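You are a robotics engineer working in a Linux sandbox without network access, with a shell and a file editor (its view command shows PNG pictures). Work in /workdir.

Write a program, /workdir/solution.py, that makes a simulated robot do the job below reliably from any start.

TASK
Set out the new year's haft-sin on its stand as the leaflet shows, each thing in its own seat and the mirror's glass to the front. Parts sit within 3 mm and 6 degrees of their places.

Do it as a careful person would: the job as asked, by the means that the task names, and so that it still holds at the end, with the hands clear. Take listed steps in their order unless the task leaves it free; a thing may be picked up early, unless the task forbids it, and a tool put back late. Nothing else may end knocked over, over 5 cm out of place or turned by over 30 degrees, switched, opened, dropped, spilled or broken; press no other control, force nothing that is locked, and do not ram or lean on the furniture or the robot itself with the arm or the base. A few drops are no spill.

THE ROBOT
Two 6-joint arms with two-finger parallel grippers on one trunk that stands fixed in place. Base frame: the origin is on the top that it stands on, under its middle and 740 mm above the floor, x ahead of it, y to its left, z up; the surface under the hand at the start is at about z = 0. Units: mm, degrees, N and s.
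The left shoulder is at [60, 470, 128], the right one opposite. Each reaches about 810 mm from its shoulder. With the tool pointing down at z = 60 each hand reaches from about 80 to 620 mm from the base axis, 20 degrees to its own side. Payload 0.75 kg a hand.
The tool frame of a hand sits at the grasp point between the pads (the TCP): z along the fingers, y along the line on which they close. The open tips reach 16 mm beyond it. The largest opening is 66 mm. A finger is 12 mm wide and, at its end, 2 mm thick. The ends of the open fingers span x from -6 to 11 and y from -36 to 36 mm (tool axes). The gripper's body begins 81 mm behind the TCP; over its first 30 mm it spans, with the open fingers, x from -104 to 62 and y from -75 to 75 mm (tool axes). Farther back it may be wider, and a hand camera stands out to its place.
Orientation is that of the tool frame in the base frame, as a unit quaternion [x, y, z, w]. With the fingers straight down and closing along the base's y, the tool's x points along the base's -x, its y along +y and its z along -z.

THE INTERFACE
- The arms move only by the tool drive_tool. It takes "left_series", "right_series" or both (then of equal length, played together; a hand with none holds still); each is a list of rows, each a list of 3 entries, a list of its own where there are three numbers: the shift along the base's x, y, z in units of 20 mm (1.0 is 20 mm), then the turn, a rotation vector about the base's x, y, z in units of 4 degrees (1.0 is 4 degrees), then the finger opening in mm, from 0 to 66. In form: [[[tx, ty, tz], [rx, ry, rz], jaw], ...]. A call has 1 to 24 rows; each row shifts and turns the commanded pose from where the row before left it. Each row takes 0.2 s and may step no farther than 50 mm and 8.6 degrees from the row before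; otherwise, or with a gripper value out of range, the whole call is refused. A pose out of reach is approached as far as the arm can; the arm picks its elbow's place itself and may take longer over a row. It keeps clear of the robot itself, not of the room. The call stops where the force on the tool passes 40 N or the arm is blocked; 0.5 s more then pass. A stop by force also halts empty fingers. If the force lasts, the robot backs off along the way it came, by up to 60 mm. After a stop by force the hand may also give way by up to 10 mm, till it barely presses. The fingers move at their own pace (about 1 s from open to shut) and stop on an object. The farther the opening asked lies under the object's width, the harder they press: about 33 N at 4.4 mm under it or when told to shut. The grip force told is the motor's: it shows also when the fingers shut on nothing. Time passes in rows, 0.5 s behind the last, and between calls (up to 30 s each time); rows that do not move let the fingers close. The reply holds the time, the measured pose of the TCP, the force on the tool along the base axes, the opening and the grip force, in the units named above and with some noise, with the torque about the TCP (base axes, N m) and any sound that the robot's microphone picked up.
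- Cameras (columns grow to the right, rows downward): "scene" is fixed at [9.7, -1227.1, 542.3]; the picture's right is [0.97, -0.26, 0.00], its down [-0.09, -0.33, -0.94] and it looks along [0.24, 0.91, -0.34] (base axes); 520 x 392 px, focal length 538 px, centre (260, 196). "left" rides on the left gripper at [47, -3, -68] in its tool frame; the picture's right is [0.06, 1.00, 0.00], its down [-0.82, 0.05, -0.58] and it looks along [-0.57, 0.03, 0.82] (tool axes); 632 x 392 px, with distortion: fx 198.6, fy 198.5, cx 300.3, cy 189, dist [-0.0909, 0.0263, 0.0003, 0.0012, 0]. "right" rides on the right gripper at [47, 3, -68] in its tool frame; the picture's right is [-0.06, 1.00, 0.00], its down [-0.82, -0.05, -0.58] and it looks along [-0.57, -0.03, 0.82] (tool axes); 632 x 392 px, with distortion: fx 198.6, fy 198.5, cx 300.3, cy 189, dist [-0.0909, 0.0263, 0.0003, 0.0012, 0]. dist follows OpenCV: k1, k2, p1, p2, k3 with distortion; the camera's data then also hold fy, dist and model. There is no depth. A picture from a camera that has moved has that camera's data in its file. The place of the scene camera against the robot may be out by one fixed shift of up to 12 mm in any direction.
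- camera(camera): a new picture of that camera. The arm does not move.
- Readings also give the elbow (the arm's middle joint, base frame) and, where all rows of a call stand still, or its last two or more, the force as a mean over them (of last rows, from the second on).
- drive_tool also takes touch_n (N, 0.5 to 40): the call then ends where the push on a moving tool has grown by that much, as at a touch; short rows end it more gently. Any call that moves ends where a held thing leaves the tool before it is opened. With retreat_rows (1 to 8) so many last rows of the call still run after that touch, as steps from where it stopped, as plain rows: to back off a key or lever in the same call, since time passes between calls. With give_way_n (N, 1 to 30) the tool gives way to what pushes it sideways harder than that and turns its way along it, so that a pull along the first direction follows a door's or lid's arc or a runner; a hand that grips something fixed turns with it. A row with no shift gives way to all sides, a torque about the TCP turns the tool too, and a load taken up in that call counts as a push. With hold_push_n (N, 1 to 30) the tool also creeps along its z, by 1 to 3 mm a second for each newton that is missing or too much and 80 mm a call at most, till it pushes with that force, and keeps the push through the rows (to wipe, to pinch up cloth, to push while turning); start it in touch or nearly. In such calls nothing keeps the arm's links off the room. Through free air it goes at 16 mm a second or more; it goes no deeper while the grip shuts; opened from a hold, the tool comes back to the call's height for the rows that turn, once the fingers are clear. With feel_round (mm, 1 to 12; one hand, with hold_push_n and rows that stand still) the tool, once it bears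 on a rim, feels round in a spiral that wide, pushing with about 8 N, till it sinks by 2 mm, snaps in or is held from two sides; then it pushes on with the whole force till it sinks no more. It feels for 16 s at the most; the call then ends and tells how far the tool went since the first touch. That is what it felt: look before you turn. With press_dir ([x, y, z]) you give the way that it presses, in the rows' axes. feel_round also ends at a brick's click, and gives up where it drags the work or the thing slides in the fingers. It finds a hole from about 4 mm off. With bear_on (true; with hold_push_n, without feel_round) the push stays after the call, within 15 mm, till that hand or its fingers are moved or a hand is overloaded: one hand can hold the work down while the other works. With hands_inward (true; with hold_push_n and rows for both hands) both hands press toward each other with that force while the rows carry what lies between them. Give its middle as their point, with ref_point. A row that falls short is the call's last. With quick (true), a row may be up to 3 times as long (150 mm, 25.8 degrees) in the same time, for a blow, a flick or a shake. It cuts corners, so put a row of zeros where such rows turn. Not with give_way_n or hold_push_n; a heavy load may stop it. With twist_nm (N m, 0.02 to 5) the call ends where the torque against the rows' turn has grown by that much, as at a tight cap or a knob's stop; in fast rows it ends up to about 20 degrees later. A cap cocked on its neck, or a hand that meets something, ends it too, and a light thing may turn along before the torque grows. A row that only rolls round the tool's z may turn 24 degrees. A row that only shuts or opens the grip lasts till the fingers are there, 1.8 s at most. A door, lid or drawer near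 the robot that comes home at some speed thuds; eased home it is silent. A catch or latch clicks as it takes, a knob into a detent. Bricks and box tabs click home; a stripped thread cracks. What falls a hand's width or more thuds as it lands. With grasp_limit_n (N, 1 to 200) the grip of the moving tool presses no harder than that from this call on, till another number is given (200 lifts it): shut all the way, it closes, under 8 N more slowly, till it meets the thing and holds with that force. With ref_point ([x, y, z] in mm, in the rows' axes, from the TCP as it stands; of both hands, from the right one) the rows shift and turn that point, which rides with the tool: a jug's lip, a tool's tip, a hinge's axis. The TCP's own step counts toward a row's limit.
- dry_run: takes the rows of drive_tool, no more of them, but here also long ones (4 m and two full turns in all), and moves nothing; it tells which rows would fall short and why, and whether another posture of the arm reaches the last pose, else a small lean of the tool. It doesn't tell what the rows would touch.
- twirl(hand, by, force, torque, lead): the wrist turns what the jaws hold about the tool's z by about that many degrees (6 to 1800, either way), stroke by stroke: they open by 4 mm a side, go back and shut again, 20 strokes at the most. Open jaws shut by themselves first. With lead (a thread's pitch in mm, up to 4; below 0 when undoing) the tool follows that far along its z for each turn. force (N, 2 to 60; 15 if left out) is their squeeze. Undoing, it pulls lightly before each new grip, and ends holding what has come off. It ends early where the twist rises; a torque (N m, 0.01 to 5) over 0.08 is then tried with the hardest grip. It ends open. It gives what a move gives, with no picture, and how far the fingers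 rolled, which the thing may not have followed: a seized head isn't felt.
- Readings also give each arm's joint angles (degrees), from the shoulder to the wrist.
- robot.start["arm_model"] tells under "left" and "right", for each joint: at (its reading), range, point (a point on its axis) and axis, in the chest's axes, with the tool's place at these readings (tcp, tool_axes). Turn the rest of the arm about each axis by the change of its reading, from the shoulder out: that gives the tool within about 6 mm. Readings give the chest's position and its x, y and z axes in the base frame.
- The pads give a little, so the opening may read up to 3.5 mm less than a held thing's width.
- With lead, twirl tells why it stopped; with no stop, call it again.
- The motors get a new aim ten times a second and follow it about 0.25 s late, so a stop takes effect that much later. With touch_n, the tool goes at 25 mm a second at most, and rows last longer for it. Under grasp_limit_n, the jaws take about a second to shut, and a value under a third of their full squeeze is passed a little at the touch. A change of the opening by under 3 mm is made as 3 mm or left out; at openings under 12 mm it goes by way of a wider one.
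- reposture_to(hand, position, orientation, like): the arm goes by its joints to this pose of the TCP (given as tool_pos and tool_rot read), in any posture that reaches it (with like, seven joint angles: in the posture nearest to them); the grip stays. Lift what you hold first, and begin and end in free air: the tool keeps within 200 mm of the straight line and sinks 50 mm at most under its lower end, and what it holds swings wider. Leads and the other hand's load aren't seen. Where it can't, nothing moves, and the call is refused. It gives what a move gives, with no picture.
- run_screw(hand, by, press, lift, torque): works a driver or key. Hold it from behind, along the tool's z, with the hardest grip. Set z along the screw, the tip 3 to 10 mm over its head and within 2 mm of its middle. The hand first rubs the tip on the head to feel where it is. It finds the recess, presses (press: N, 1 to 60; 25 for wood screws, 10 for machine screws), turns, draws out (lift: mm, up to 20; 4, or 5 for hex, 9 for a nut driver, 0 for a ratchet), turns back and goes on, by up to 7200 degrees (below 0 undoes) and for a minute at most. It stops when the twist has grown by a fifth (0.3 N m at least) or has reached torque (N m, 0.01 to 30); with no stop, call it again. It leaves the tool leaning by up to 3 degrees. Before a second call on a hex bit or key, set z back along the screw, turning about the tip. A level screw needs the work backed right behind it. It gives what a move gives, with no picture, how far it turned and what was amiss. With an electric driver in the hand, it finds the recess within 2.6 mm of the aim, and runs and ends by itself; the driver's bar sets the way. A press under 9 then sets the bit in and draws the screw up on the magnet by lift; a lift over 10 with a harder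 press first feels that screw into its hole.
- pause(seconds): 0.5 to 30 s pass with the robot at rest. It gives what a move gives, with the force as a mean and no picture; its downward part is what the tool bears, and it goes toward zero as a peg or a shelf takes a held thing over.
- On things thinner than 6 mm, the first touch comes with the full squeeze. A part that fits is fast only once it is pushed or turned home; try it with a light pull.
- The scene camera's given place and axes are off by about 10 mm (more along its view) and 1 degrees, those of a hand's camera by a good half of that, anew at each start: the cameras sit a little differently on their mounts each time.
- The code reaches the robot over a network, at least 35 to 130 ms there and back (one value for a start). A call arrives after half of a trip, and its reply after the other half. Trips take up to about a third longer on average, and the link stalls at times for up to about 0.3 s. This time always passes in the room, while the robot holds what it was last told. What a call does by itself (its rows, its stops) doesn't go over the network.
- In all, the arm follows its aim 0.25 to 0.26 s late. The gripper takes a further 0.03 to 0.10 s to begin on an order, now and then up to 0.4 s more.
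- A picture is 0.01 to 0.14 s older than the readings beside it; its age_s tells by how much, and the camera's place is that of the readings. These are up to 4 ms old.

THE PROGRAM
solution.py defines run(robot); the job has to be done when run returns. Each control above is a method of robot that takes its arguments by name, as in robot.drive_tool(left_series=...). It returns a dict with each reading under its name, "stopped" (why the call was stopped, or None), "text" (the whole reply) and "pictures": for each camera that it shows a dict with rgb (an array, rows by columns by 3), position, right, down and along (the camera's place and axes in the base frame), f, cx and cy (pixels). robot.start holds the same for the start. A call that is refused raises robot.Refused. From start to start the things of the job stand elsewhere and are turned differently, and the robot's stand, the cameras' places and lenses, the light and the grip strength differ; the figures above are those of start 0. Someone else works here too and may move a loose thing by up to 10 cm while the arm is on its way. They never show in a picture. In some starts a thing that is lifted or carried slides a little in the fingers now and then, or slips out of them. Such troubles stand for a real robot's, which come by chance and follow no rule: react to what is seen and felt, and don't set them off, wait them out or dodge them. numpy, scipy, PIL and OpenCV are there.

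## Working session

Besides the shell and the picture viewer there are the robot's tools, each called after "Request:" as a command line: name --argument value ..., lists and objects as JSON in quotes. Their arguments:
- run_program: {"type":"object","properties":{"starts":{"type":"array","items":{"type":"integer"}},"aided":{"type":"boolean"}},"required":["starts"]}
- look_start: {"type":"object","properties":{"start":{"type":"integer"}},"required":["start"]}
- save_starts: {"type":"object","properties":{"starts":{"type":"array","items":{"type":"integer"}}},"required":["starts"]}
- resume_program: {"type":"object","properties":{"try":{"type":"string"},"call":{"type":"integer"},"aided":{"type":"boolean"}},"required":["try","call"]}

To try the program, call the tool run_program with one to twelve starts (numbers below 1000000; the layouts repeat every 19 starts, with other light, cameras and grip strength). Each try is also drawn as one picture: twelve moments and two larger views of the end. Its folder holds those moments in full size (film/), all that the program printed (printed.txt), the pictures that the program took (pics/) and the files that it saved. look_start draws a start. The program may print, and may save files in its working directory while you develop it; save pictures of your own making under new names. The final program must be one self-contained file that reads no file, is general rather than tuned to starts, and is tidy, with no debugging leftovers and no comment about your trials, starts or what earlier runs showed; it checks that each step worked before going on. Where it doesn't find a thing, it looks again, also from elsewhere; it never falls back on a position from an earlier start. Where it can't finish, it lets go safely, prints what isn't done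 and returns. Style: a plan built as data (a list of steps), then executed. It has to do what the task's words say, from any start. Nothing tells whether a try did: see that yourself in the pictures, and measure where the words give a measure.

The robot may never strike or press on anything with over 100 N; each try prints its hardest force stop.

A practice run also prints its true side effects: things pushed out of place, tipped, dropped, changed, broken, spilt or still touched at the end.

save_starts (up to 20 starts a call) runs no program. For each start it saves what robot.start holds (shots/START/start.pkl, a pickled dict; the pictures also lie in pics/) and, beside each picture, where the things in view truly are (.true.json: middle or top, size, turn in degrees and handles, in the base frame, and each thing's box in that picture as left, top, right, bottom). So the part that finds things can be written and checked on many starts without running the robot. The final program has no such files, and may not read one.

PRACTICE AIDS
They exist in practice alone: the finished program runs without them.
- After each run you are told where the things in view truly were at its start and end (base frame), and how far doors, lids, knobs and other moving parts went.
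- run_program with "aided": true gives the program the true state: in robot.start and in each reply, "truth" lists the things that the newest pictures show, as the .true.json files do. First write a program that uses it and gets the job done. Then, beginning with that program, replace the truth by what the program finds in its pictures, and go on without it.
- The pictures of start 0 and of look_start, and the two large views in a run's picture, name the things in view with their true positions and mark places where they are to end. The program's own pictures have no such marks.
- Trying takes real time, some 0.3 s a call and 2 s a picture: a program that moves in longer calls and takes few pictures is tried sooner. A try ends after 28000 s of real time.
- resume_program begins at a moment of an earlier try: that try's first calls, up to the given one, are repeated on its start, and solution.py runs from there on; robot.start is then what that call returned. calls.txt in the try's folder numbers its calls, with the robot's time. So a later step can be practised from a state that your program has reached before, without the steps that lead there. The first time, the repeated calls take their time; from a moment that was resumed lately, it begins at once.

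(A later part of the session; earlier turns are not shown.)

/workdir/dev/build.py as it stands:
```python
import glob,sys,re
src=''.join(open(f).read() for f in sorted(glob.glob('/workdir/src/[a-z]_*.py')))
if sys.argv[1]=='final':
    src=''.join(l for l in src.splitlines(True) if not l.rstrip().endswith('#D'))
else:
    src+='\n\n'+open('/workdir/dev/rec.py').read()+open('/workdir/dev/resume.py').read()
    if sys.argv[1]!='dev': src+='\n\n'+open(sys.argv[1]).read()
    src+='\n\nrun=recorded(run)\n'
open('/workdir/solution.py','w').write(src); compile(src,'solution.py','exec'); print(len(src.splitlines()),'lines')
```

```bash
cd /workdir; cat src/g_work.py; sed -n 1,190p src/h_hand.py
```

```text
# ------------------------------------------------------------- the workplace

# Where the left hand looks the table over from: x, y, heading and lean; the right one mirrors it.
SURVEY = [(330, 400, 0, -5), (200, 330, -20, -20), (170, 200, -30, -15), (260, 130, 0, -10),
          (360, 110, -10, 5), (430, 150, 10, 10), (440, 330, -20, 8), (420, 470, 10, 5),
          (300, 480, 30, -5)]
OTHER_TOURS = [(20, 45), (-35, -30)]  # the shifts of that round when it has to be made again
TABLE = ((20, 570), (-610, 610))
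# What stays behind where some things stood: half depth, half width, top and corner radius.
HOLDERS = {CANDLE: (0, 0, 23, 14), MIRROR: (17, 37, 23), RED_EGG: (0, 0, 12, 18), BLUE_EGG: (0, 0, 12, 18)}


class Workplace:
    """The two arms, and what they have seen of the table."""

    def __init__(self, robot):
        self.arms = [Arm(robot, side) for side in ("left", "right")]
        self.stand, self.things, self.holders, self.surveyed = level_pose(336, 0, 0), [], [], False
        self.vanished = []  # things that are somewhere round where they were last known
        Rec.job=self #D

    def other(self, arm):
        return self.arms[arm is self.arms[0]]

    def nearest(self, place):
        """The arms, the one on the side of a place first."""
        return sorted(self.arms, key=lambda arm: length(arm.linkage.shoulder - place))

    def fixtures(self, floor):
        """The stand, its tray, the furniture and the robot's own trunk, as obstacles; the table comes first."""
        stand = self.stand
        found = [slab(stand, 2000, 2000, floor if self.surveyed else 175),
                 slab(stand, 108, 168, BOARD_TOP), slab(stand, 32, 168, STEP_TOP, at=(76, 0)),
                 post((-10, 0, 0), 60, 50), post((-10, 0, 0), 45, 1000)]
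        for side in (1, -1):
            found += [slab(stand, 0, 0, 40, 20, at=(0, side * CUP_Y)),
                      slab(stand, 0, TRAY_HALF_Y, TRAY_RIM, 3, at=(TRAY_MIDDLE + side * TRAY_HALF_X, 0)),
                      slab(stand, TRAY_HALF_X, 0, TRAY_RIM, 3, at=(TRAY_MIDDLE, side * TRAY_HALF_Y))]
        found += [slab(np.eye(4), 200, 2000, top, at=(200 + x, 0)) for x, top in ((583, 90), (610, 170), (655, 500))]
        for each in self.arms:
            found += [post(each.linkage.shoulder, 100, 25), post(each.linkage.shoulder, 72, 165)]
        return found + self.holders

    def clutter(self, *without, floor=TRAY_TOP):
        """The fixtures and all things but some, as obstacles."""
        return self.fixtures(floor) + [s for thing in self.things if thing not in without for s in slabs_of(thing)]

    def obstacles(self, arm):
        """All that an arm has to keep clear of, the other arm included."""
        other = self.other(arm)
        middles, radii = body_balls(other, other.joints, other.jaw)
        unseen = [post(t.middle, 130, STEP_TOP + t.kind.height) for t in self.vanished if t.kind in self.missing()]
        return self.clutter(arm.load) + unseen + [
            post(middle, radius + 8, middle[2] + radius + 8, middle[2] - radius - 8)
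            for number, (middle, radius) in enumerate(zip(middles, radii)) if radius > 0 or number % 9 == 0]

    def travel(self, arm, goal):
        arm.anchor()
        route = plan_route(arm, goal, self.obstacles(arm), max(arm.opening, arm.jaw))
        follow(arm, route, 22 if arm.load else 32)
        arm.anchor()

    def aside(self, arm):
        return frame((280, 450 * np.sign(arm.linkage.shoulder[1]), 260), pointing(0, 0))

    def park(self, arm):
        if length(arm.tool[:3, 3] - self.aside(arm)[:3, 3]) > 40:
            self.travel(arm, self.aside(arm))

    def tour(self, arm, shift=(0, 0)):
        """Pictures of an arm's half of the table."""
        side, views, arm.jaw = np.sign(arm.linkage.shoulder[1]), [], OPEN
        self.park(self.other(arm))
        for x, y, heading, lean in SURVEY:
            self.travel(arm, frame((x + shift[0], side * (y + shift[1]), 255), pointing(side * heading, lean)))
            views.append(arm.look())
        return views

    def visit(self, place, distances, count):
        """Brings one hand after the other to some viewpoints on a place, and yields it at each."""
        for arm in self.nearest(place):
            self.park(self.other(arm))
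            arm.jaw = OPEN
            for pose in varied(arm, *viewpoints(arm, place, distances, self.obstacles(arm)), count):
                with suppress(NoWay):
                    self.travel(arm, pose)
                    yield arm

    def study_stand(self, arm):
        """Pictures of an arm's half of the table and of the stand, and the stand's rough pose."""
        views = []
        for shift in [(0, 0)] + OTHER_TOURS:
            views += self.tour(arm, shift)
            if (stand := rough_stand(views)) is not None:
                break
        else:
            raise Trouble("the stand isn't to be seen")
        poses = varied(arm, *viewpoints(arm, carry(stand, BOARD_TOP * Z), (250, 300), self.obstacles(arm)), 8)
        for pose, jaw in zip(sorted(poses, key=lambda p: arm.joints_for(p)[5]), itertools.cycle((45, 25, OPEN))):
            arm.jaw = jaw
            self.travel(arm, pose)
            views.append(arm.look())
        arm.jaw = OPEN
        return views, stand

    def survey(self):
        """Calibrates both arms on the stand, and finds the things."""
        for arm in self.arms:
            arm.reposture(self.aside(arm))
        views, guesses = {}, {}
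        of_stand, of_fingers = {arm: [] for arm in self.arms}, {arm: [] for arm in self.arms}
        for arm in self.arms:
            views[arm], guesses[arm] = self.study_stand(arm)
        self.stand = guesses[self.arms[0]]
        for finger_span, stand_span in ((12, 9), (0, 2)):
            for arm in self.arms:
                of_fingers[arm] = [s for view in views[arm][-6:] if (s := sight_fingers(arm, view, finger_span))]
            calibrate(self.arms, self.stand, of_stand, of_fingers)
            for arm in self.arms:
                located = [arm.locate(view) for view in views[arm]]
                guess = self.stand if of_stand[arm] else guesses[arm]
                near = [view for view in located if clearness(view, view.unhidden(), guess[:3, 3]) > 0]
                of_stand[arm] = [s for view in near if (s := sight_stand(view, guess, stand_span))]
            self.stand = calibrate(self.arms, self.stand, of_stand, of_fingers)
        note('sightings',[(len(of_stand[a]),len(of_fingers[a])) for a in self.arms]) #D
        if not all(len(of_stand[arm]) > 2 and of_fingers[arm] for arm in self.arms):
            raise Trouble("the arms can't be calibrated")
        self.take_stock([arm.locate(view) for arm in self.arms for view in views[arm]], 0.15)
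        self.search_table()
        self.holders = [slab(t.pose, *HOLDERS[t.kind]) for t in self.things if t.kind in HOLDERS]
        self.surveyed = True

    def floor(self, xs, ys):
        """Places on the table, the tray and the stand."""
        places = grid(xs, ys, 4)
        on_step = carry(inverse(self.stand), places)[:, 0] > 44
        places[:, 2] = np.where(self.on_stand(places), np.where(on_step, STEP_TOP, BOARD_TOP), TRAY_TOP / 2)
        return places

    def on_stand(self, places):
        return (abs(carry(inverse(self.stand), places)[..., :2]) < (112, 172)).all(-1)

    def missing(self):
        """The kinds of things that aren't known, once for each thing."""
        return [kind for kind in KINDS for _ in range(kind.count - sum(t.kind is kind for t in self.things))]

    def take_stock(self, views, least):
        """Takes up the missing things that these views show with at least some merit."""
        places = self.floor(*TABLE)
        looks = [(view, view.unhidden()) for view in views]
        self.things += find_things(looks, self.missing(), places[~self.on_stand(places)], self.things, least)

    def search_table(self):
        """Looks the table over again, from other places, while something is missing."""
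        for shift in OTHER_TOURS:
            if self.missing():
                views = [view for arm in self.arms for view in self.tour(arm, shift)]
                self.take_stock(views, 0.3)
                for kind in self.missing():
                    thing = Thing(kind, self.stand)
                    self.things += [thing] * self.spot(thing, views, 700)

    def unhidden(self, view, thing=None, pose=None):
        """A look at a thing (at another pose, maybe) or at the stand: the view, and its uncovered pixels."""
        eye, bodies, distance = view.pose[:3, 3], [], np.inf
        if thing:
            middle = carry(thing.pose if pose is None else pose, Z * thing.kind.height / 2)
            distance = length(middle - eye)
            if not self.on_stand(middle) and self.on_stand(np.linspace(eye, middle)).any():
                bodies.append((STAND, self.stand))
        bodies += [(t.kind.shape, t.pose) for t in self.things if t is not thing and length(t.middle - eye) < distance]
        bodies += [(finger_shape(arm.opening, part), arm.tool) for arm in self.arms for part in FINGER_PARTS
                   if length(arm.tool - view.tool) > 50]
        return view, view.unhidden(bodies)

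    def spot(self, thing, views, span=150):
        """Seeks a thing round where it was, however it lies; tells whether the views show it."""
        kind, others = thing.kind, [t for t in self.things if t is not thing and t.kind not in thing.kind.goes_in]
        looks = [(view, view.unhidden((t.kind.shape, t.pose) for t in others)) for view in views]
        places = self.floor(*[np.clip((at - span, at + span), *ends) for at, ends in zip(thing.middle, TABLE)])
        found = [] if kind.round else [(0, t.pose) for t in find_things(looks, [kind], places, others)]
        for place in likely_places(looks, kind, places, 3 * kind.round):
            near = [self.unhidden(view, thing, frame(place)) for view, _ in clearest(looks, place + Z * kind.radius, 2)]
            fit = hunt(near, thing, place)
            colours = area_score(near, kind, fit.pose)
            note('  hunt',kind.name,int(fit.merit),fit.share,fit.hits,colours,carry(fit.pose,Z*kind.height/2),fit.pose[:3,2],truth(kind,fit.pose)) #D
            if fit.hits > 20 and fit.share > 0.5 and colours > 0 and all(apart(Thing(kind, fit.pose), t) for t in others):
                found.append((fit.merit, fit.pose))
        thing.pose = max(found, key=lambda each: each[0], default=(0, thing.pose))[1]
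        return bool(found)

    def find_again(self, thing, distances=(200, 250)):
        """Looks for a thing from one place after another; it counts as missing till it is seen."""
        self.things.remove(thing)
        self.vanished.append(thing)
        views, place = [], thing.middle * (1, 1, 0) + Z * thing.kind.height / 2
        for arm in self.visit(place, distances, 3):
            views.append(arm.look())
            if len(views) > 1 and self.spot(thing, views):
                self.vanished.remove(thing)
                self.things.append(thing)
                return


# ------------------------------------------------------------------ handling

class Moved(Trouble):
    """A thing isn't where the hand went to take it."""


@dataclass
class Seat:
    """Where a thing is to stand."""
    pose: np.ndarray
    depth: float = 0    # how far its foot is then under a rim
    snug: bool = False  # whether that rim fits the foot closely
    base: Thing = None  # the thing that it stands in

    @property
    def hidden(self):
        """Up to what height the seat hides a thing, and through how wide a mouth that part shows."""
        return self.depth + 2, 23 if self.base and not self.snug else 0

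    @property
    def play(self):
        """How far off its place a thing may be let go, where the seat doesn't guide it."""
        return 1.6 if self.depth else 8


DIP = 4  # how much lower than usual the fingertips go by a rim, for a thing that is down in a bowl
LEANS = np.arange(-20, 56, 5)
TOPPLED_LEANS = np.r_[-140:-20:10, 30:141:10]
SPINS = frame(rotation=turn(Z, np.arange(0, 360, 10)))


def grips(kind, seat):
    """The ways to take a thing from a seat, as its poses in the tool's axes, and what each costs."""
    toppled = Thing(kind, seat.pose).toppled
    leans = TOPPLED_LEANS if toppled else LEANS
    shorts = range(0, 13, 3) if toppled and kind.goes_in else [0]  # by how much the fingers stop short, over a rim
    ways = list(itertools.product([0] if kind.round else [90, -90], leans, [kind.hold], shorts))
    ways += [(0, lean, hold, 0) for lean in leans for hold in kind.holds if 60 <= abs(lean) <= 120]
    heading, lean, hold, short = np.array(ways).T
    tools = frame(np.outer(hold, Z), pointing(heading, lean)) @ frame(-PINCH - np.outer(short, Z))
    rise = drop_for(inverse(tools), seat)
    grip = inverse(shifted(tools, np.outer(rise, Z)))
    cost = (lean / 18) ** 2 * (not toppled) + (kind.hold - hold) / 10 + rise + 2 * short
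    return grip, np.where(fouls(kind, grip), np.inf, cost)


def fouls(kind, grip):
    """For each grip, whether a wider part of the thing comes between the fingers."""
    x, y, z = np.moveaxis(carry(grip, kind.points), -1, 0)
    tip, root = np.array(FINGERTIP)
    _, x0, x1, inner, _ = np.moveaxis(tip + (root - tip) * ((z - tip[0]) / (root[0] - tip[0]))[..., None], -1, 0)
    return ((z < tip[0] + 1) & (x > x0 - 1) & (x < x1 + 1) & (abs(y) > kind.width / 2 + inner + 1)).any(-1)


def drop_for(grip, seat):
    """How far above its seat a thing is let go, so that the fingertips stay over the rim."""
    z, x0, x1, _, _ = FINGERTIP[0]
    tips = carry(inverse(grip), [(x0, 0, z), (x1, 0, z)])
    return (seat.depth + 3 - tips[..., 2].min(-1)).clip(0)


def upright(pose, pivot=ORIGIN):
    return nudged(pose, np.r_[ORIGIN, to_rotvec(righting(pose[:3, 2]))], pivot)


def settled(thing):
    """A thing's pose, upright unless it was seen to lean clearly."""
    leaning = angle_between(thing.pose[:3, 2], Z) > 5
    return thing.pose if leaning else upright(thing.pose, Z * thing.kind.hold)


def turned_like(seat, pose, kind):
    """The seat's pose for a thing, with a round one keeping the way that it is turned."""
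    if not kind.round:
        return seat
    return frame(seat[:3, 3], righting(pose[:3, 2], seat[:3, 2]) @ pose[:3, :3])


def hover(thing, tool):
    """How far above a pose that grips a thing the open hand is clear of it."""
    return thing.heights.max() - carry(tool, PINCH)[2] + 32


def backed(tool, rise):
    """Tool poses raised by some height, but square to the line on which the fingers close."""
    closing = tool[..., :3, 1]
    way = Z - closing[..., 2:] * closing
    return shifted(tool, way * rise / way[..., 2:].clip(0.5))


def stances(arm, kind, pose, grip, obstacles, closing=ORIGIN):
    """For each grip, the best tool pose that holds a thing at a pose, closing along a line maybe, and its cost."""
    tools = pose[..., None, :, :] @ (SPINS if kind.round else SPINS[:1]) @ inverse(grip)[:, None]
    roll = abs(tools[..., 2, 1])
    cost = np.maximum(strain(arm, tools), strain(arm, backed(tools, 45)) - 2)
    aligned = abs(tools[..., :3, 1] @ closing) >= 0.97 * length(closing)
    cost += np.where((roll < 0.7) & aligned, (roll / 0.3) ** 2, np.inf)
    near = cost < 25
    if near.any():
        balls = body_balls(arm, arm.joints_for(tools[near]), min(kind.width + 12, OPEN), loaded=False)
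        gap = gaps(*balls, obstacles)
        cost[near] += np.where(gap.min(0) > 1, (((14 - gap) / 5).clip(0) ** 2).sum(0), np.inf)
    cost[~near] = np.inf
    return tools[np.arange(len(grip)), cost.argmin(1)], cost.min(1)


class Handler(Workplace):
    """Picks things up and puts them down, going by the hands' cameras."""

    def __init__(self, robot):
        super().__init__(robot)
        self.lost = []

    def whereabouts(self, thing):
        """The seat that a thing is now in; that may be down in another thing."""
        for other in self.things:
            over = other is not thing and length((thing.middle - other.middle)[:2]) < 12
            if over and thing.heights.min() > other.place[2] + 5:
                depth = 0 if thing.toppled else other.heights.max() - DIP - thing.place[2]
                return Seat(settled(thing), depth, base=other)
        return Seat(settled(thing))

    def stances_at(self, arm, thing, seat, grip):
        poses, there = shifted(seat.pose, np.outer(drop_for(grip, seat), Z)), Thing(thing.kind, seat.pose)
        floor = min(TRAY_TOP, there.heights.min() - 1.5)
        if seat.base and there.toppled:
            floor = seat.base.heights.max() - DIP
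        return stances(arm, thing.kind, poses, grip, self.clutter(thing, seat.base, floor=floor))

    def stance(self, arm, thing, seat, grip):
        tools, cost = self.stances_at(arm, thing, seat, grip[None])
        note('  stance',cost,arm.joints_for(tools[0])) #D
        if np.isinf(cost[0]):
            raise NoWay(f"the {arm.side} hand has no room for the {thing.kind.name}")
        return tools[0]

    def look_by_stand(self, arm):
        """Takes a picture, and corrects the arm's pose by where it shows the stand."""
        arm.correction = np.eye(4)
        view = arm.look()
        looks = [self.unhidden(view)]
        moved = ranked(looks, STAND, self.stand, nudged(self.stand, lattice([9, 9, 0, 0, 0, 3], 1.5)), 1.4)[0]
        fit = best_of(fit_edges(looks, STAND, guess, [3, 3, 3, 0.5, 0.5, 0.5], reaches)
                      for guess, reaches in ((self.stand, (5, 4, 3, 2, 2)), (moved, (3, 3, 2, 2))))
        note('  drift',fit.share,fit.hits,offset(fit.pose,self.stand)) #D
        if fit.share > 0.5:
            arm.correction = self.stand @ inverse(fit.pose)
        return arm.locate(view)

    def watch(self, view, thing, search, edge_on=False):
        """Measures a loose thing anew; it is a Trouble if it isn't there."""
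        kind, looks = thing.kind, [self.unhidden(view, thing)]
        if thing.toppled and search > 5:
            self.spot(thing, [view], 25)
        tilt = 4 if thing.toppled else 0.3
        if edge_on:
            fit = measure(looks, kind, settled(thing), [8, 0.05, 0.05, 0.01, 0.3, 1], [search, 0, 0, 0, 0, 1.5])
        else:
            fit = measure(looks, kind, settled(thing), [8, 8, 2, tilt, tilt, 4], [search, search, 3, 0, 0, 0])
            fit = surest(fit, measure(looks, kind, fit.pose, [4] * 6, [1.5, 1.5, 0, 5, 5, 0]))
        if thing.toppled or edge_on:
            colours = area_score(looks, kind, fit.pose)
        else:
            colours = resemblance(looks, kind.signs, fit.pose[None])[0]
        note('  watch',kind.name,fit.share,fit.hits,colours,offset(fit.pose,thing.pose,Z*kind.hold),fit.pose[:3,3],truth(kind,fit.pose)) #D
        there = fit.hits >= 20 and fit.share > (0.4 if colours > 0.3 else 0.65)
        if not there or fit.share < 0.72 and kind.round:
            if self.spot(thing, [view], 100):
                there &= length(offset(thing.pose, fit.pose, Z * kind.hold)[:2]) < 5
                there &= angle_between(thing.pose[:3, 2], fit.pose[:3, 2]) < 20
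                spotted = measure(looks, kind, thing.pose, [1] * 6, [0] * 6)
                fit = spotted if spotted.share > fit.share + 0.15 else fit
            elif not there:
                self.lost.append(thing)
        if not there:
            raise Moved(f"the {kind.name} isn't where it was")
        thing.pose = fit.pose

    def watch_neighbours(self, view, thing):
        """Finds the things round one that have been moved since they were seen."""
        for other in self.things:
            if other is not thing and length(other.place - thing.place) < 160 and not self.on_stand(other.place):
                look = self.unhidden(view, other)
                if clearness(*look, other.middle) > 0.002 and resemblance([look], other.kind.signs, other.pose[None]) < 0.1:
                    note('  neighbour',other.kind.name,other.place,truth(other.kind,other.pose)) #D
                    self.spot(other, [view])

    def watch_load(self, arm, views, hidden=(-np.inf,)):
```

```bash
cd /workdir; sed -n 191,400p src/h_hand.py
```

```text
        """Measures how a thing lies in the hand, where it may have slid; a flat one takes a second camera."""
        thing, kind, tool = arm.load, arm.load.kind, arm.tool
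        thing.pose = tool @ arm.grip
        if not kind.round and len(views) == 1:
            return
        looks = [(copy.copy(view), self.unhidden(view, thing)[1]) for view in views]
        for view, _ in looks:
            view.pose = inverse(tool) @ view.pose
        fit = measure(looks, kind, arm.first_grip, [1.5, 0.7, 1.5, 0.6, 0.8, 0.6], [3, 0, 3, 0, 0, 0], hidden)
        slid = measure(looks, kind, arm.grip, [6, 1, 6, 4, 8, 2], [8, 0, 8, 5, 12, 0], hidden)
        note('  load',fit.share,fit.hits,'%.0f/%.0f'%(fit.merit,slid.merit),offset(surest(fit,slid).pose,arm.grip,Z*kind.hold),carry(surest(fit,slid).pose,Z*kind.hold),truth(kind,tool@fit.pose)) #D
        if fit.share < 0.93 and surest(fit, slid) is slid and slid.share > 0.6:
            fit, arm.first_grip = slid, slid.pose
        if fit.share > 0.3:
            arm.grip, thing.pose = fit.pose, tool @ fit.pose
        elif hidden[0] < 0:
            raise Trouble(f"the {kind.name} can't be made out in the {arm.side} hand")

    def face(self, arm, target):
        """Brings an empty hand to where it sees a point from the front; tells whether it got there."""
        arm.jaw = OPEN
        poses, cost = viewpoints(arm, target, (160, 190, 220, 260), self.obstacles(arm), ahead=26, room=28)
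        sight = target - carry(poses, arm.mount[:3, 3])
        distance = length(sight, axis=1)
        cost += 12 * length(sight / distance[:, None] - (0.8, 0, -0.6), axis=1) + distance / 40
        for pose in poses[np.argsort(cost)[:3]]:
            with suppress(NoWay):
                self.travel(arm, pose)
                return True
        return False

    def pick(self, arm, thing, grip):
        kind, arm.correction = thing.kind, np.eye(4)
        if not kind.round and self.face(arm, thing.middle):
            self.watch(arm.look(), thing, 10)
        here = self.whereabouts(thing)
        arm.jaw = min(kind.width + (5 if here.base and kind.goes_in else 13 if thing.toppled else 22), OPEN)
        tool = self.stance(arm, thing, here, grip)
        self.travel(arm, backed(tool, hover(thing, tool)))
        for rise, search in ((hover(thing, tool) - 18, 10), (0, 3)):
            view = arm.look()
            self.watch(view, thing, search, edge_on=not kind.round)
            if rise:
                self.watch_neighbours(view, thing)
                self.stance(arm, thing, self.whereabouts(thing), grip)
            tool = turned_like(settled(thing), tool @ grip, kind) @ inverse(grip)
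            if length(offset(tool, arm.tool)[3:]) > 16:
                raise Moved(f"the {kind.name} lies otherwise than it seemed")
            for _ in range(3):
                arm.glide(backed(tool, rise))
                miss = offset(backed(tool, rise), arm.tool, PINCH)
                note('  glide',miss) #D
                if length(miss[:2]) < 1.6 and abs(miss[2]) < 1.8 + rise / 6:
                    break
        if thing.home is None or kind.stands and not self.on_stand(thing.place):
            thing.home = settled(thing)
        arm.set_jaw(0, grasp_limit_n=kind.squeeze)
        note('  shut',arm.opening,Rec.last[arm.side+'_finger_force']) #D
        if not -9 < arm.opening - kind.width < 4:
            self.lost.append(thing)
            raise Trouble(f"the {kind.name} wasn't gripped")
        arm.load, arm.grip, arm.clamped = thing, inverse(arm.tool) @ thing.pose, arm.opening
        arm.grip[1, 3] -= carry(arm.grip, Z * kind.hold)[1]
        arm.first_grip = arm.grip
        arm.glide(shifted(arm.tool, Z * 38), pace=6)
        self.watch_load(arm, [arm.look()])

    def sight(self, arm, watchers, seat, hidden=(-np.inf,)):
        """Measures the load and its seat in the same pictures; returns the pose that the load is to have."""
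        by_stand = self.on_stand(seat.pose[:3, 3])
        views = [self.look_by_stand(each) if by_stand else each.look() for each in watchers]
        self.watch_load(arm, views, hidden)
        goal, base = seat.pose, seat.base
        if base:
            looks = [self.unhidden(view, base) for view in views]
            fit = measure(looks, base.kind, base.pose, [1, 1, 0.3, 0.2, 0.2, 1], [0] * 6, [SEAT_DEPTH])
            note('  base',fit.share,fit.hits,offset(fit.pose,base.pose)) #D
            goal = upright(fit.pose @ inverse(base.pose) @ goal)
        return turned_like(goal, arm.load.pose, arm.load.kind)

    def aim(self, arm, watchers, seat):
        """Brings the load's foot just above its seat; returns the height that it is to come down to."""
        for rounds in range(3):
            goal = shifted(self.sight(arm, watchers, seat), Z * drop_for(arm.grip, seat))
            entry, foot = shifted(goal, Z * (seat.depth - 2) * seat.snug), arm.grip[:3, 3]
            miss = entry[:2, 3] - arm.landing(arm.joints, foot, entry[2, 3])
            note('  aim',miss,'up',arm.load.place[2]-entry[2,3],'tilt',angle_between(arm.load.pose[:3,2],goal[:3,2]),'drop',drop_for(arm.grip,seat)) #D
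            if rounds and length(miss) < 0.3 * seat.play + 0.2 * rounds:
                break
            arm.line_up(entry @ inverse(arm.grip), foot, 9, 0.3 * seat.play)
        return goal[2, 3]

    def press_home(self, arm, watchers, seat, bottom):
        """Lowers the load till it is stopped; tells whether it is then down in its seat."""
        foot, drop, rim = arm.grip[:3, 3], drop_for(arm.grip, seat), bottom + seat.depth
        caught = seat.snug and arm.lower(foot, rim - 6.5) > rim - 3
        if not caught:
            height = arm.lower(foot, bottom if drop else bottom - 3)
            if height > bottom + 1.2:
                height = arm.lower(foot, bottom if drop else height - 5)
            caught = seat.snug and height > bottom + 3.5
        if caught:
            note('  caught',arm.load.place[2]-bottom) #D
            arm.feel_round()
        height = arm.load.place[2]
        miss = carry(inverse(self.sight(arm, watchers, seat, seat.hidden)), arm.load.place) - Z * drop
        note('  down',height-bottom,'seen',miss,'tilt',angle_between(arm.load.pose[:3,2],Z)) #D
        return miss[2] < (3.5 if seat.depth else 8) and length(miss[:2]) < (5 if seat.snug else seat.play)

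    def put(self, arm, seat):
        """Sets the load into a seat and lets go; returns the arms whose cameras are on it."""
        thing, kind = arm.load, arm.load.kind
        above = seat.depth + 24 - drop_for(arm.grip, seat)
        self.travel(arm, shifted(self.stance(arm, thing, seat, arm.grip), Z * above))
        watchers = [arm]
        if not kind.round and self.face(self.other(arm), seat.pose[:3, 3] + Z * 60):
            watchers.append(self.other(arm))
        for _ in range(4):
            bottom = self.aim(arm, watchers, seat)
            if self.press_home(arm, watchers, seat, bottom):
                break
            arm.glide(shifted(arm.tool, Z * (bottom + seat.depth * seat.snug + 12 - thing.place[2])), free=False)
            arm.anchor()
        else:
            raise Trouble(f"the {kind.name} doesn't go into its seat")
        self.let_go(arm, thing)
        thing.pose = turned_like(seat.pose, thing.pose, kind)
        return watchers

    def shove(self, arm, thing, seat):
        """Centres a thing that stands loosely in its seat, by a pinch about the seat's middle; tells whether it did."""
        kind, here = thing.kind, self.whereabouts(thing)
        if seat.snug or not seat.base or here.base is not seat.base or angle_between(thing.pose[:3, 2], Z) > 5:
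            return False
        grip, price = grips(kind, seat)
        miss = (thing.place - seat.pose[:3, 3]) * (1, 1, 0)
        tools, cost = stances(arm, kind, seat.pose, grip, self.clutter(thing, seat.base), miss)
        note('  shove',miss,(cost+price).min(),truth(kind,thing.pose)) #D
        if np.isinf(cost + price).all():
            return False
        tool, arm.jaw = tools[(cost + price).argmin()], kind.width + 12
        self.travel(arm, backed(tool, hover(thing, tool)))
        self.watch(self.look_by_stand(arm), thing, 10)
        arm.line_up(tool, PINCH, 9, 0.4)
        self.look_by_stand(arm)
        arm.line_up(tool, PINCH, 9, 0.4)
        arm.lower(PINCH, carry(tool, PINCH)[2])
        arm.set_jaw(0, grasp_limit_n=4)
        note('  pinched',arm.opening,offset(arm.tool,tool,PINCH),Rec.last[arm.side+'_finger_force']) #D
        self.let_go(arm, thing)
        return True

    def let_go(self, arm, thing):
        """Takes the pressure off, opens the fingers and lifts the hand clear."""
        arm.load = None
        arm.steer(arm.joints, still=1)
        if thing.kind.goes_in:  # opened wide at once, the fingertips might catch in the bowl
            arm.set_jaw(arm.opening + 4)
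            arm.glide(backed(arm.tool, 8))
        arm.set_jaw(thing.kind.width + 10)
        arm.glide(backed(arm.tool, hover(thing, arm.tool)))

    def unload(self, arm):
        """Lowers the load till it touches something, and lets go."""
        with suppress(Trouble):
            arm.send([shifted(arm.command, -Z * (arm.load.heights.min() + 6))], touch_n=8)
        self.let_go(arm, arm.load)

    def sits(self, views, thing, seat):
        """Whether these views show a thing in its seat."""
        kind, looks = thing.kind, [self.unhidden(view, thing) for view in views]
        guess = turned_like(seat.pose, thing.pose, kind)
        fit = measure(looks, kind, guess, [1, 1, 0.7, 0.7, 0.7, 3], [1.5, 1.5, 0, 0, 0, 0], seat.hidden)
        free = measure(looks, kind, guess, [5, 5, 5, 8, 8, 3], [3, 3, 5, 5, 5, 0], seat.hidden)
        note('  check',fit.share,fit.hits,'%.0f/%.0f'%(fit.merit,free.merit),offset(fit.pose,guess,Z*kind.height/2),offset(free.pose,guess,Z*kind.height/2),truth(kind,fit.pose)) #D
        fit = surest(fit, free)
        miss = offset(fit.pose, turned_like(seat.pose, fit.pose, kind), Z * kind.height / 2)
        if fit.share < 0.4 or fit.hits < 12:
            return False
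        thing.pose = fit.pose
        return length(miss[:2]) < (2.7 if seat.snug else 2) and abs(miss[2]) < 3.2 and length(miss[3:]) < 4.5

    def check(self, watchers, thing, seat):
        """Whether a thing sits in its seat; in doubt, it is looked at from other places too."""
        views = [self.look_by_stand(arm) for arm in watchers]
        if views and self.sits(views, thing, seat):
            return True
        for arm in itertools.islice(self.visit(seat.pose[:3, 3] + Z * thing.kind.height / 2, (130, 160, 200), 2), 2):
            views.append(self.look_by_stand(arm))
            if self.sits(views, thing, seat):
                return True
        return False
```

```bash
cd /workdir; cat src/i_job.py
```

```text
# ------------------------------------------------------------------- the job

@dataclass(eq=False)
class Step:
    """One thing to set out, on the stand or in what an earlier step has set there."""
    name: str
    kind: Kind
    place: tuple      # of its foot
    depth: float      # how far that is under the seat's rim
    snug: bool = True
    base: str = None


def in_board(name, kind, x, y):
    return Step(name, kind, (x, y, BOARD_TOP - SEAT_DEPTH), SEAT_DEPTH)


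PLAN = [
    Step("left candlestick", STICK, (BACK_ROW, STICK_Y, STEP_TOP - SEAT_DEPTH), SEAT_DEPTH),
    Step("right candlestick", STICK, (BACK_ROW, -STICK_Y, STEP_TOP - SEAT_DEPTH), SEAT_DEPTH),
    Step("left candle", CANDLE, (0, 0, 51.5), 15, base="left candlestick"),
    Step("right candle", CANDLE, (0, 0, 51.5), 15, base="right candlestick"),
    Step("mirror", MIRROR, (BACK_ROW, 0, STEP_TOP - 13.5), 13.5),
    in_board("oleaster bowl", OLEASTER_BOWL, MIDDLE_ROW, -76),
    in_board("sprout bowl", SPROUT_BOWL, MIDDLE_ROW, 0),
    in_board("pudding bowl", PUDDING_BOWL, MIDDLE_ROW, 76),
    Step("blue egg", BLUE_EGG, (0, -CUP_Y, 29), 10.5, snug=False),
    Step("red egg", RED_EGG, (0, CUP_Y, 29), 10.5, snug=False),
    in_board("purple bowl", PURPLE_BOWL, FRONT_ROW, -114),
    in_board("coin bowl", COIN_BOWL, FRONT_ROW, -38),
    in_board("yellow bowl", YELLOW_BOWL, FRONT_ROW, 38),
    in_board("sumac bowl", SUMAC_BOWL, FRONT_ROW, 114),
    Step("garlic", GARLIC, (0, 0, 11.5), 22.7, snug=False, base="purple bowl"),
    Step("apple", APPLE, (0, 0, 11.5), 22.7, snug=False, base="yellow bowl"),
]
STEPS = {step.name: step for step in PLAN}

ROUNDS = 3                        # through the plan, while something is left to do
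TURNS = 3                         # for a step in a round, as its thing may have to make room for another
ATTEMPTS = 9                      # to move one thing, each with a new grip
RELAY = ((70, 180), (-130, 131))  # where one arm may set a thing down for the other
RELAY_COST = 7.0


class Job(Handler):
    """Works through the plan, and gets over what goes wrong."""

    def __init__(self, robot):
        super().__init__(robot)
        self.done = {}     # the things that sit in their seats, by the names of the steps
        self.shunned = []  # (thing, arm, grip) that came to nothing

    def seat(self, step):
        """A step's seat; a loose one is midway between where the plan and its base have it."""
        base = self.done.get(step.base)
        pose = (self.seat(STEPS[step.base]).pose if step.base else self.stand) @ frame(step.place)
        if base:
            pose = shifted(pose, (carry(base.pose, step.place) - pose[:3, 3]) * (1 if step.snug else 0.5))
        return Seat(pose, step.depth, step.snug, base)

    def thing_for(self, step):
        """The nearest thing of a step's kind that isn't set out yet."""
        if step.kind in self.missing():
            self.search_table()
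        loose = [t for t in self.things if t.kind is step.kind and t not in self.done.values()]
        place = self.seat(step).pose[:3, 3]
        return min(loose, key=lambda thing: length(thing.place - place), default=None)

    def free_spots(self, thing, room, count):
        """The roomiest places between the arms, with at least some room round them."""
        places = grid(*RELAY, 22)
        spare = clearance(places[:, None] + Z * 10, room, self.clutter(thing)[1:])
        order = np.argsort(abs(places[:, 1]) / 10 - spare.clip(0, 40))
        return places[order[spare[order] > 6][:count]]

    def stops(self, thing):
        """Where a thing can be stood for a while."""
        if thing.kind.stands:
            return [Seat(frame(place)) for place in self.free_spots(thing, thing.kind.radius, 5)]
        return [Seat(thing.home, 15, True)] if thing.home is not None and thing.home[2, 2] > 0.99 else []

    def beds(self, thing, tilt):
        """Ways to lay a thing down on its side."""
        kind = thing.kind
        return [Seat(shifted(kind.resting(turn(Z, heading) @ turn(Y, tilt)), place))
                for place in self.free_spots(thing, max(kind.radius, kind.height / 2), 1)
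                for heading in range(0, 360, 45)]

    def choose(self, thing, seat, direct):
        """(arm, grip, where to) for the best way to bring a thing to, or toward, its seat; or None."""
        here = self.whereabouts(thing)

        def costs(where, start=here):
            grip, price = grips(thing.kind, start)
            return np.array([self.stances_at(arm, thing, where, grip)[1] + price / 2 for arm in self.arms])

        def cheapest(start, ends):
            return min((costs(start, start) + costs(end, start)).min() for end in ends)

        take, stops, grip = costs(here), self.stops(thing), grips(thing.kind, here)[0]
        for failed, arm, held in self.shunned:
            take[self.arms.index(arm)] += 5 * (failed is thing) * (length(offset(grip, held)[:, 3:], axis=1) < 12)
        ways = [(take + costs(seat), seat)] if direct and not (thing.toppled and thing.kind.stands) else []
        if all(cost.min() > RELAY_COST for cost, _ in ways) and (thing.toppled or thing.kind.stands):
            ways += [(take + costs(stop) + RELAY_COST + cheapest(stop, [seat]), stop) for stop in stops]
        if all(cost.min() > 3 * RELAY_COST for cost, _ in ways) and thing.toppled:
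            ends = stops[:2] if thing.kind.stands else stops + [seat]
            ways += [(take + costs(bed) + 3 * RELAY_COST + cheapest(bed, ends), bed)
                     for bed in self.beds(thing, min(angle_between(thing.pose[:3, 2], Z), 92)) if ends]
        cost, target = min(ways, key=lambda way: way[0].min(), default=(np.array(np.inf), None))
        if np.isinf(cost.min()):
            return None
        side, number = np.unravel_index(cost.argmin(), cost.shape)
        note('choose',thing.kind.name,self.arms[side].side,cost.min(),'direct',target is seat,'lean',angle_between(grip[number][:3,2],-Z),target.pose[:3,3],target.pose[:3,2]) #D
        return self.arms[side], grip[number], target

    def move(self, thing, arm, grip, target):
        """Moves a thing with one grip; returns the arms whose cameras are then on it."""
        try:
            self.park(self.other(arm))
            if self.shove(arm, thing, target):
                return [arm]
            self.pick(arm, thing, grip)
            return self.put(arm, target)
        except Trouble as trouble:
            if not isinstance(trouble, Moved) and not arm.slipped:
                self.shunned.append((thing, arm, grip))
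            raise

    def set_back(self, arm):
        """Sets the load down where it came from, or wherever else it can."""
        thing = arm.load
        homes = [Seat(thing.home)] if thing.kind.stands and thing.home[2, 2] > 0.99 else []
        for seat in homes + self.stops(thing) + self.beds(thing, 90):
            try:
                self.put(arm, seat)
                return
            except NoWay:
                continue
            except Trouble:
                if not arm.load or arm.slipped or length((thing.middle - seat.pose[:3, 3])[:2]) > 50:
                    raise
                self.lost.append(thing)
                self.unload(arm)
                return
        raise Trouble(f"there is no place to set the {thing.kind.name} down")

    def recover(self):
        """Frees both hands after a Trouble, and looks for what has been lost."""
        for arm in self.arms:
            if arm.slipped:
                self.lost.append(arm.load)
                arm.load = None
            if not arm.load and arm.jaw == 0:
                arm.set_jaw(arm.opening + 12)
            if clearance(*body_balls(arm, arm.joints[None], arm.opening), self.obstacles(arm)) < 12:
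                with suppress(Trouble):
                    arm.glide(shifted(arm.tool, Z * 35), pace=6, free=False)
            if arm.load:
                self.set_back(arm)
        while self.lost:
            self.find_again(self.lost.pop())

    def make_room(self, thing, seat):
        """Takes a neighbour of a thing to a free spot, a loose one if that will do; tells whether one has gone."""
        def helps(others):
            trial = copy.copy(self)
            trial.things = [t for t in self.things if t not in others]
            return bool(trial.choose(thing, seat, direct=True))

        def bother(other):
            return length(other.middle - thing.middle) + 40 * (other in done.values()) - 100 * helps([other])

        done = self.done
        fixed = [thing, seat.base] + [self.seat(STEPS[name]).base for name in done]
        near = [t for t in self.things if t.kind.stands and t not in fixed and length(t.middle - thing.middle) < 110]
        for other in sorted(near, key=bother) if helps(near) else []:
            place, self.done = other.middle, {name: t for name, t in done.items() if t is not other}
            self.perform(next(step for step in PLAN[::-1] if step.kind is other.kind), direct=False)
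            if length(other.middle - place) > 10:
                return True
        self.done = done
        return False

    def fell_home(self, step):
        """Whether a step's thing, lost over its seat and seen nowhere else, has fallen into that seat."""
        seat = self.seat(step)
        for thing in self.vanished:
            near = length((thing.place - seat.pose[:3, 3])[:2]) < 60
            if thing.kind is step.kind and near and self.check([], thing, seat):
                self.vanished.remove(thing)
                self.things.append(thing)
                self.done[step.name] = thing
                return True
        return False

    def perform(self, step, direct=True):
        """Brings a step's thing to its seat, or else only to a free spot."""
        note('STEP',step.name,direct) #D
        troubled = doubted = False
        for _ in range(ATTEMPTS):
            try:
                if troubled:
                    self.recover()
                    if self.fell_home(step):
                        return
                troubled, thing, seat = False, self.thing_for(step), self.seat(step)
                way = thing and self.choose(thing, seat, direct)
                if thing and not way and not doubted:
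                    doubted = True
                    self.find_again(thing, (130, 160, 200))
                    continue
                if thing and not way and direct and self.make_room(thing, seat):
                    continue
                if not way:
                    note('TROUBLE','no way' if thing else 'not found') #D
                    print(f"{step.name}: " + ("neither hand has room for it" if thing else "it isn't to be seen"))
                    return
                watchers = self.move(thing, *way)
                if way[-1] is seat:
                    if not self.check(watchers, thing, seat):
                        raise Trouble(f"the {thing.kind.name} doesn't sit right")
                    self.done[step.name] = thing
                if step.name in self.done or not direct:
                    return
            except Trouble as trouble:
                note('TROUBLE',trouble) #D
                print(f"{step.name}: {trouble}")
                troubled = True
        with suppress(Trouble):
            self.recover()

    def behind_stand(self, step):
        """Whether the candles and the mirror, once set out, would bar the way to a step's thing."""
        places = [carry(inverse(self.stand), t.place) for t in self.things if t.kind is step.kind]
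        return step.kind.stands and step.kind is not STICK and any(x > 108 and abs(y) < 190 for x, y, _ in places)

    def review(self):
        """Looks at all that is set out once more, and strikes off what doesn't sit."""
        note('STEP','review') #D
        views = [self.look_by_stand(arm) for arm in self.visit(carry(self.stand, Z * 40), (220, 260), 2)]
        for name, thing in list(self.done.items()):
            seat, pose = self.seat(STEPS[name]), thing.pose
            if not self.sits(views, thing, seat):
                thing.pose = pose
                if not self.check([], thing, seat):
                    note('STRUCK',name) #D
                    del self.done[name]

    def is_due(self, step):
        return step.name not in self.done and step.base in (None, *self.done)

    def work(self):
        self.survey()
        for step in filter(self.behind_stand, PLAN):
            self.perform(step, direct=False)
        for _ in range(ROUNDS):
            turns = dict.fromkeys(PLAN, TURNS)
            while step := next((step for step in PLAN if turns[step] and self.is_due(step)), None):
                self.perform(step)
                turns[step] = turns[step] - 1 if step.name in self.done else 0
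                if any(arm.load for arm in self.arms):
                    raise Trouble("a hand can't be freed")
            self.review()
            if len(self.done) == len(PLAN):
                return

    def finish(self):
        """Lets go of what is still held, as low as can be, and takes the hands away."""
        for arm in self.arms:
            with suppress(Trouble):
                if arm.load:
                    self.unload(arm)
        for arm in self.arms * 2:
            with suppress(Trouble):
                self.park(arm)


def run(robot):
    job = Job(robot)
    try:
        job.work()
    except (Trouble, robot.Refused) as trouble:
        print(f"Giving up: {trouble}")
    job.finish()
    left = [step.name for step in PLAN if step.name not in job.done]
    print("Not done: " + ", ".join(left) if left else "The haft-sin is set out.")
```

```bash
cd /workdir; python dev/build.py final; awk 'length>120{print FILENAME": "FNR": "length}' solution.py; grep -n -E "note\(|Rec\.|dump\(|truth|#D" solution.py; python -m pyflakes solution.py 2>&1 | head; python -m pycodestyle --max-line-length=120 solution.py 2>&1 | head
```

```text
2112 lines
solution.py: 1446: 122
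solution.py: 1644: 124
python3.13: No module named pyflakes
python3.13: No module named pycodestyle
```

```bash
cd /workdir; sed -n '1446p;1644p' solution.py; cat dev/ed.py; cat dev/rec.py | head -80; cat dev/ends.py
```

```text
            if fit.hits > 20 and fit.share > 0.5 and colours > 0 and all(apart(Thing(kind, fit.pose), t) for t in others):
                if clearness(*look, other.middle) > 0.002 and resemblance([look], other.kind.signs, other.pose[None]) < 0.1:
def sub(f,a,b):
    f='/workdir/'+f; s=open(f).read(); assert s.count(a)==1,(f,a[:80],s.count(a)); open(f,'w').write(s.replace(a,b))
import pickle,traceback,time
np.set_printoptions(precision=2,suppress=True,linewidth=200)
class Rec:
    now=0; calls=0; truth=None
    def __init__(s,r):
        s._r=r; s.start=r.start; s.Refused=r.Refused; s.f=open('log.pkl','wb'); pickle.dump(r.start,s.f); Rec.truth=r.start.get('truth')
    def __getattr__(s,name):
        def call(**kw):
            o=getattr(s._r,name)(**kw); Rec.now=o.get('t',Rec.now); Rec.calls+=1; Rec.last=o
            if 'truth' in o: Rec.truth=o['truth']
            e=dict(o); e['pictures']={k:{a:b for a,b in p.items() if a!='rgb'} for k,p in o.get('pictures',{}).items()}
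            pickle.dump((name,kw,e),s.f); s.f.flush(); return o
        return call
def note(*a):
    with open('dbg.txt','a') as f: print('%d/%.0f'%(Rec.calls,Rec.now),*[('%.2f'%x if isinstance(x,(float,np.floating)) else x) for x in a],file=f)
def recorded(run):
    def wrapped(robot):
        try: run(Rec(robot))
        except Exception: note(traceback.format_exc()); raise
        note('end cpu',time.process_time())
    return wrapped
def truth(kind,pose):
    T=Rec.truth
    if isinstance(T,dict): T=T.get('things')
    if not T: return ''
    key={'red egg':'red wooden','blue egg':'blue wooden','candle':'red candle'}.get(kind.name,kind.name)
    c=[t for t in T if key in t['name'] and 'holder' not in t['name']]
    if not c: return 'T-'
    t=min(c,key=lambda t:length(np.array(t['centre'][:2])-pose[:2,3]))
    return 'T %g,%g,%g t%g'%(*t['centre'][:2],t['foot_top_z'][0],t['tilt'])
def dump(arm):
    J=Rec.job
    with open('state.pkl','ab') as f: pickle.dump((Rec.calls,dict(stand=J.stand,holders=J.holders,homes=[t.home for t in J.things],things=[(t.kind.name,t.pose) for t in J.things],done={k:J.things.index(t) for k,t in getattr(J,'done',{}).items() if t in J.things},arms=[dict(joints=a.joints,opening=a.opening,flaws=a.flaws,correction=a.correction,adrift=a.adrift,sag=a.sag,grip=a.grip,first_grip=a.first_grip,load=J.things.index(a.load) if a.load else None) for a in J.arms])),f)
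"""ends.py RUNPAT: true end errors by thing over aided runs"""
import sys,glob; sys.path.insert(0,'/workdir/dev')
from lib import *
E={}
for pat in sys.argv[1:]:
  for d in sorted(glob.glob('/workdir/runs/'+pat+'*')):
    start,L=readlog(d[14:])
    if 'truth' not in start or 'STEP review' not in open(d+'/dbg.txt').read(): continue
    T={}
    for n,kw,o in L[-16:]:
        tr=o.get('truth'); tr=tr.get('things') if isinstance(tr,dict) else tr
        for t in tr or []: T[(t['name'],t['centre'][1]>0 if 'candle' in t['name'] else 0)]=t
    y0={9:-40,1:110,5:110,10:110,4:60,6:60}.get(int(d.split('start')[1])%19,10)
    for k,t in T.items():
        key=[s for s in PLAN if {'red egg':'red wooden','blue egg':'blue wooden','candle':'red candle'}.get(s.kind.name,s.kind.name) in t['name']]
        if not key or 'holder' in t['name']: continue
        P=[np.add(s.place if not s.base else STEPS[s.base].place,(336,y0,0))[:2] for s in key]
        e=min((np.array(t['centre'][:2])-p for p in P),key=length)
        if length(e)<8: E.setdefault(t['name'],[]).append([*e,t['tilt']])
for k,v in E.items():
    v=np.array(v); print(k.ljust(22),len(v),'mean',v.mean(0),'sd',v.std(0),'max',length(v[:,:2],axis=1).max().round(1),v[:,2].max())
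    if 'apple' in k or 'garlic' in k or 'egg' in k: print('    ',' '.join('%.0f,%.0f,t%.0f'%tuple(x) for x in v))
```

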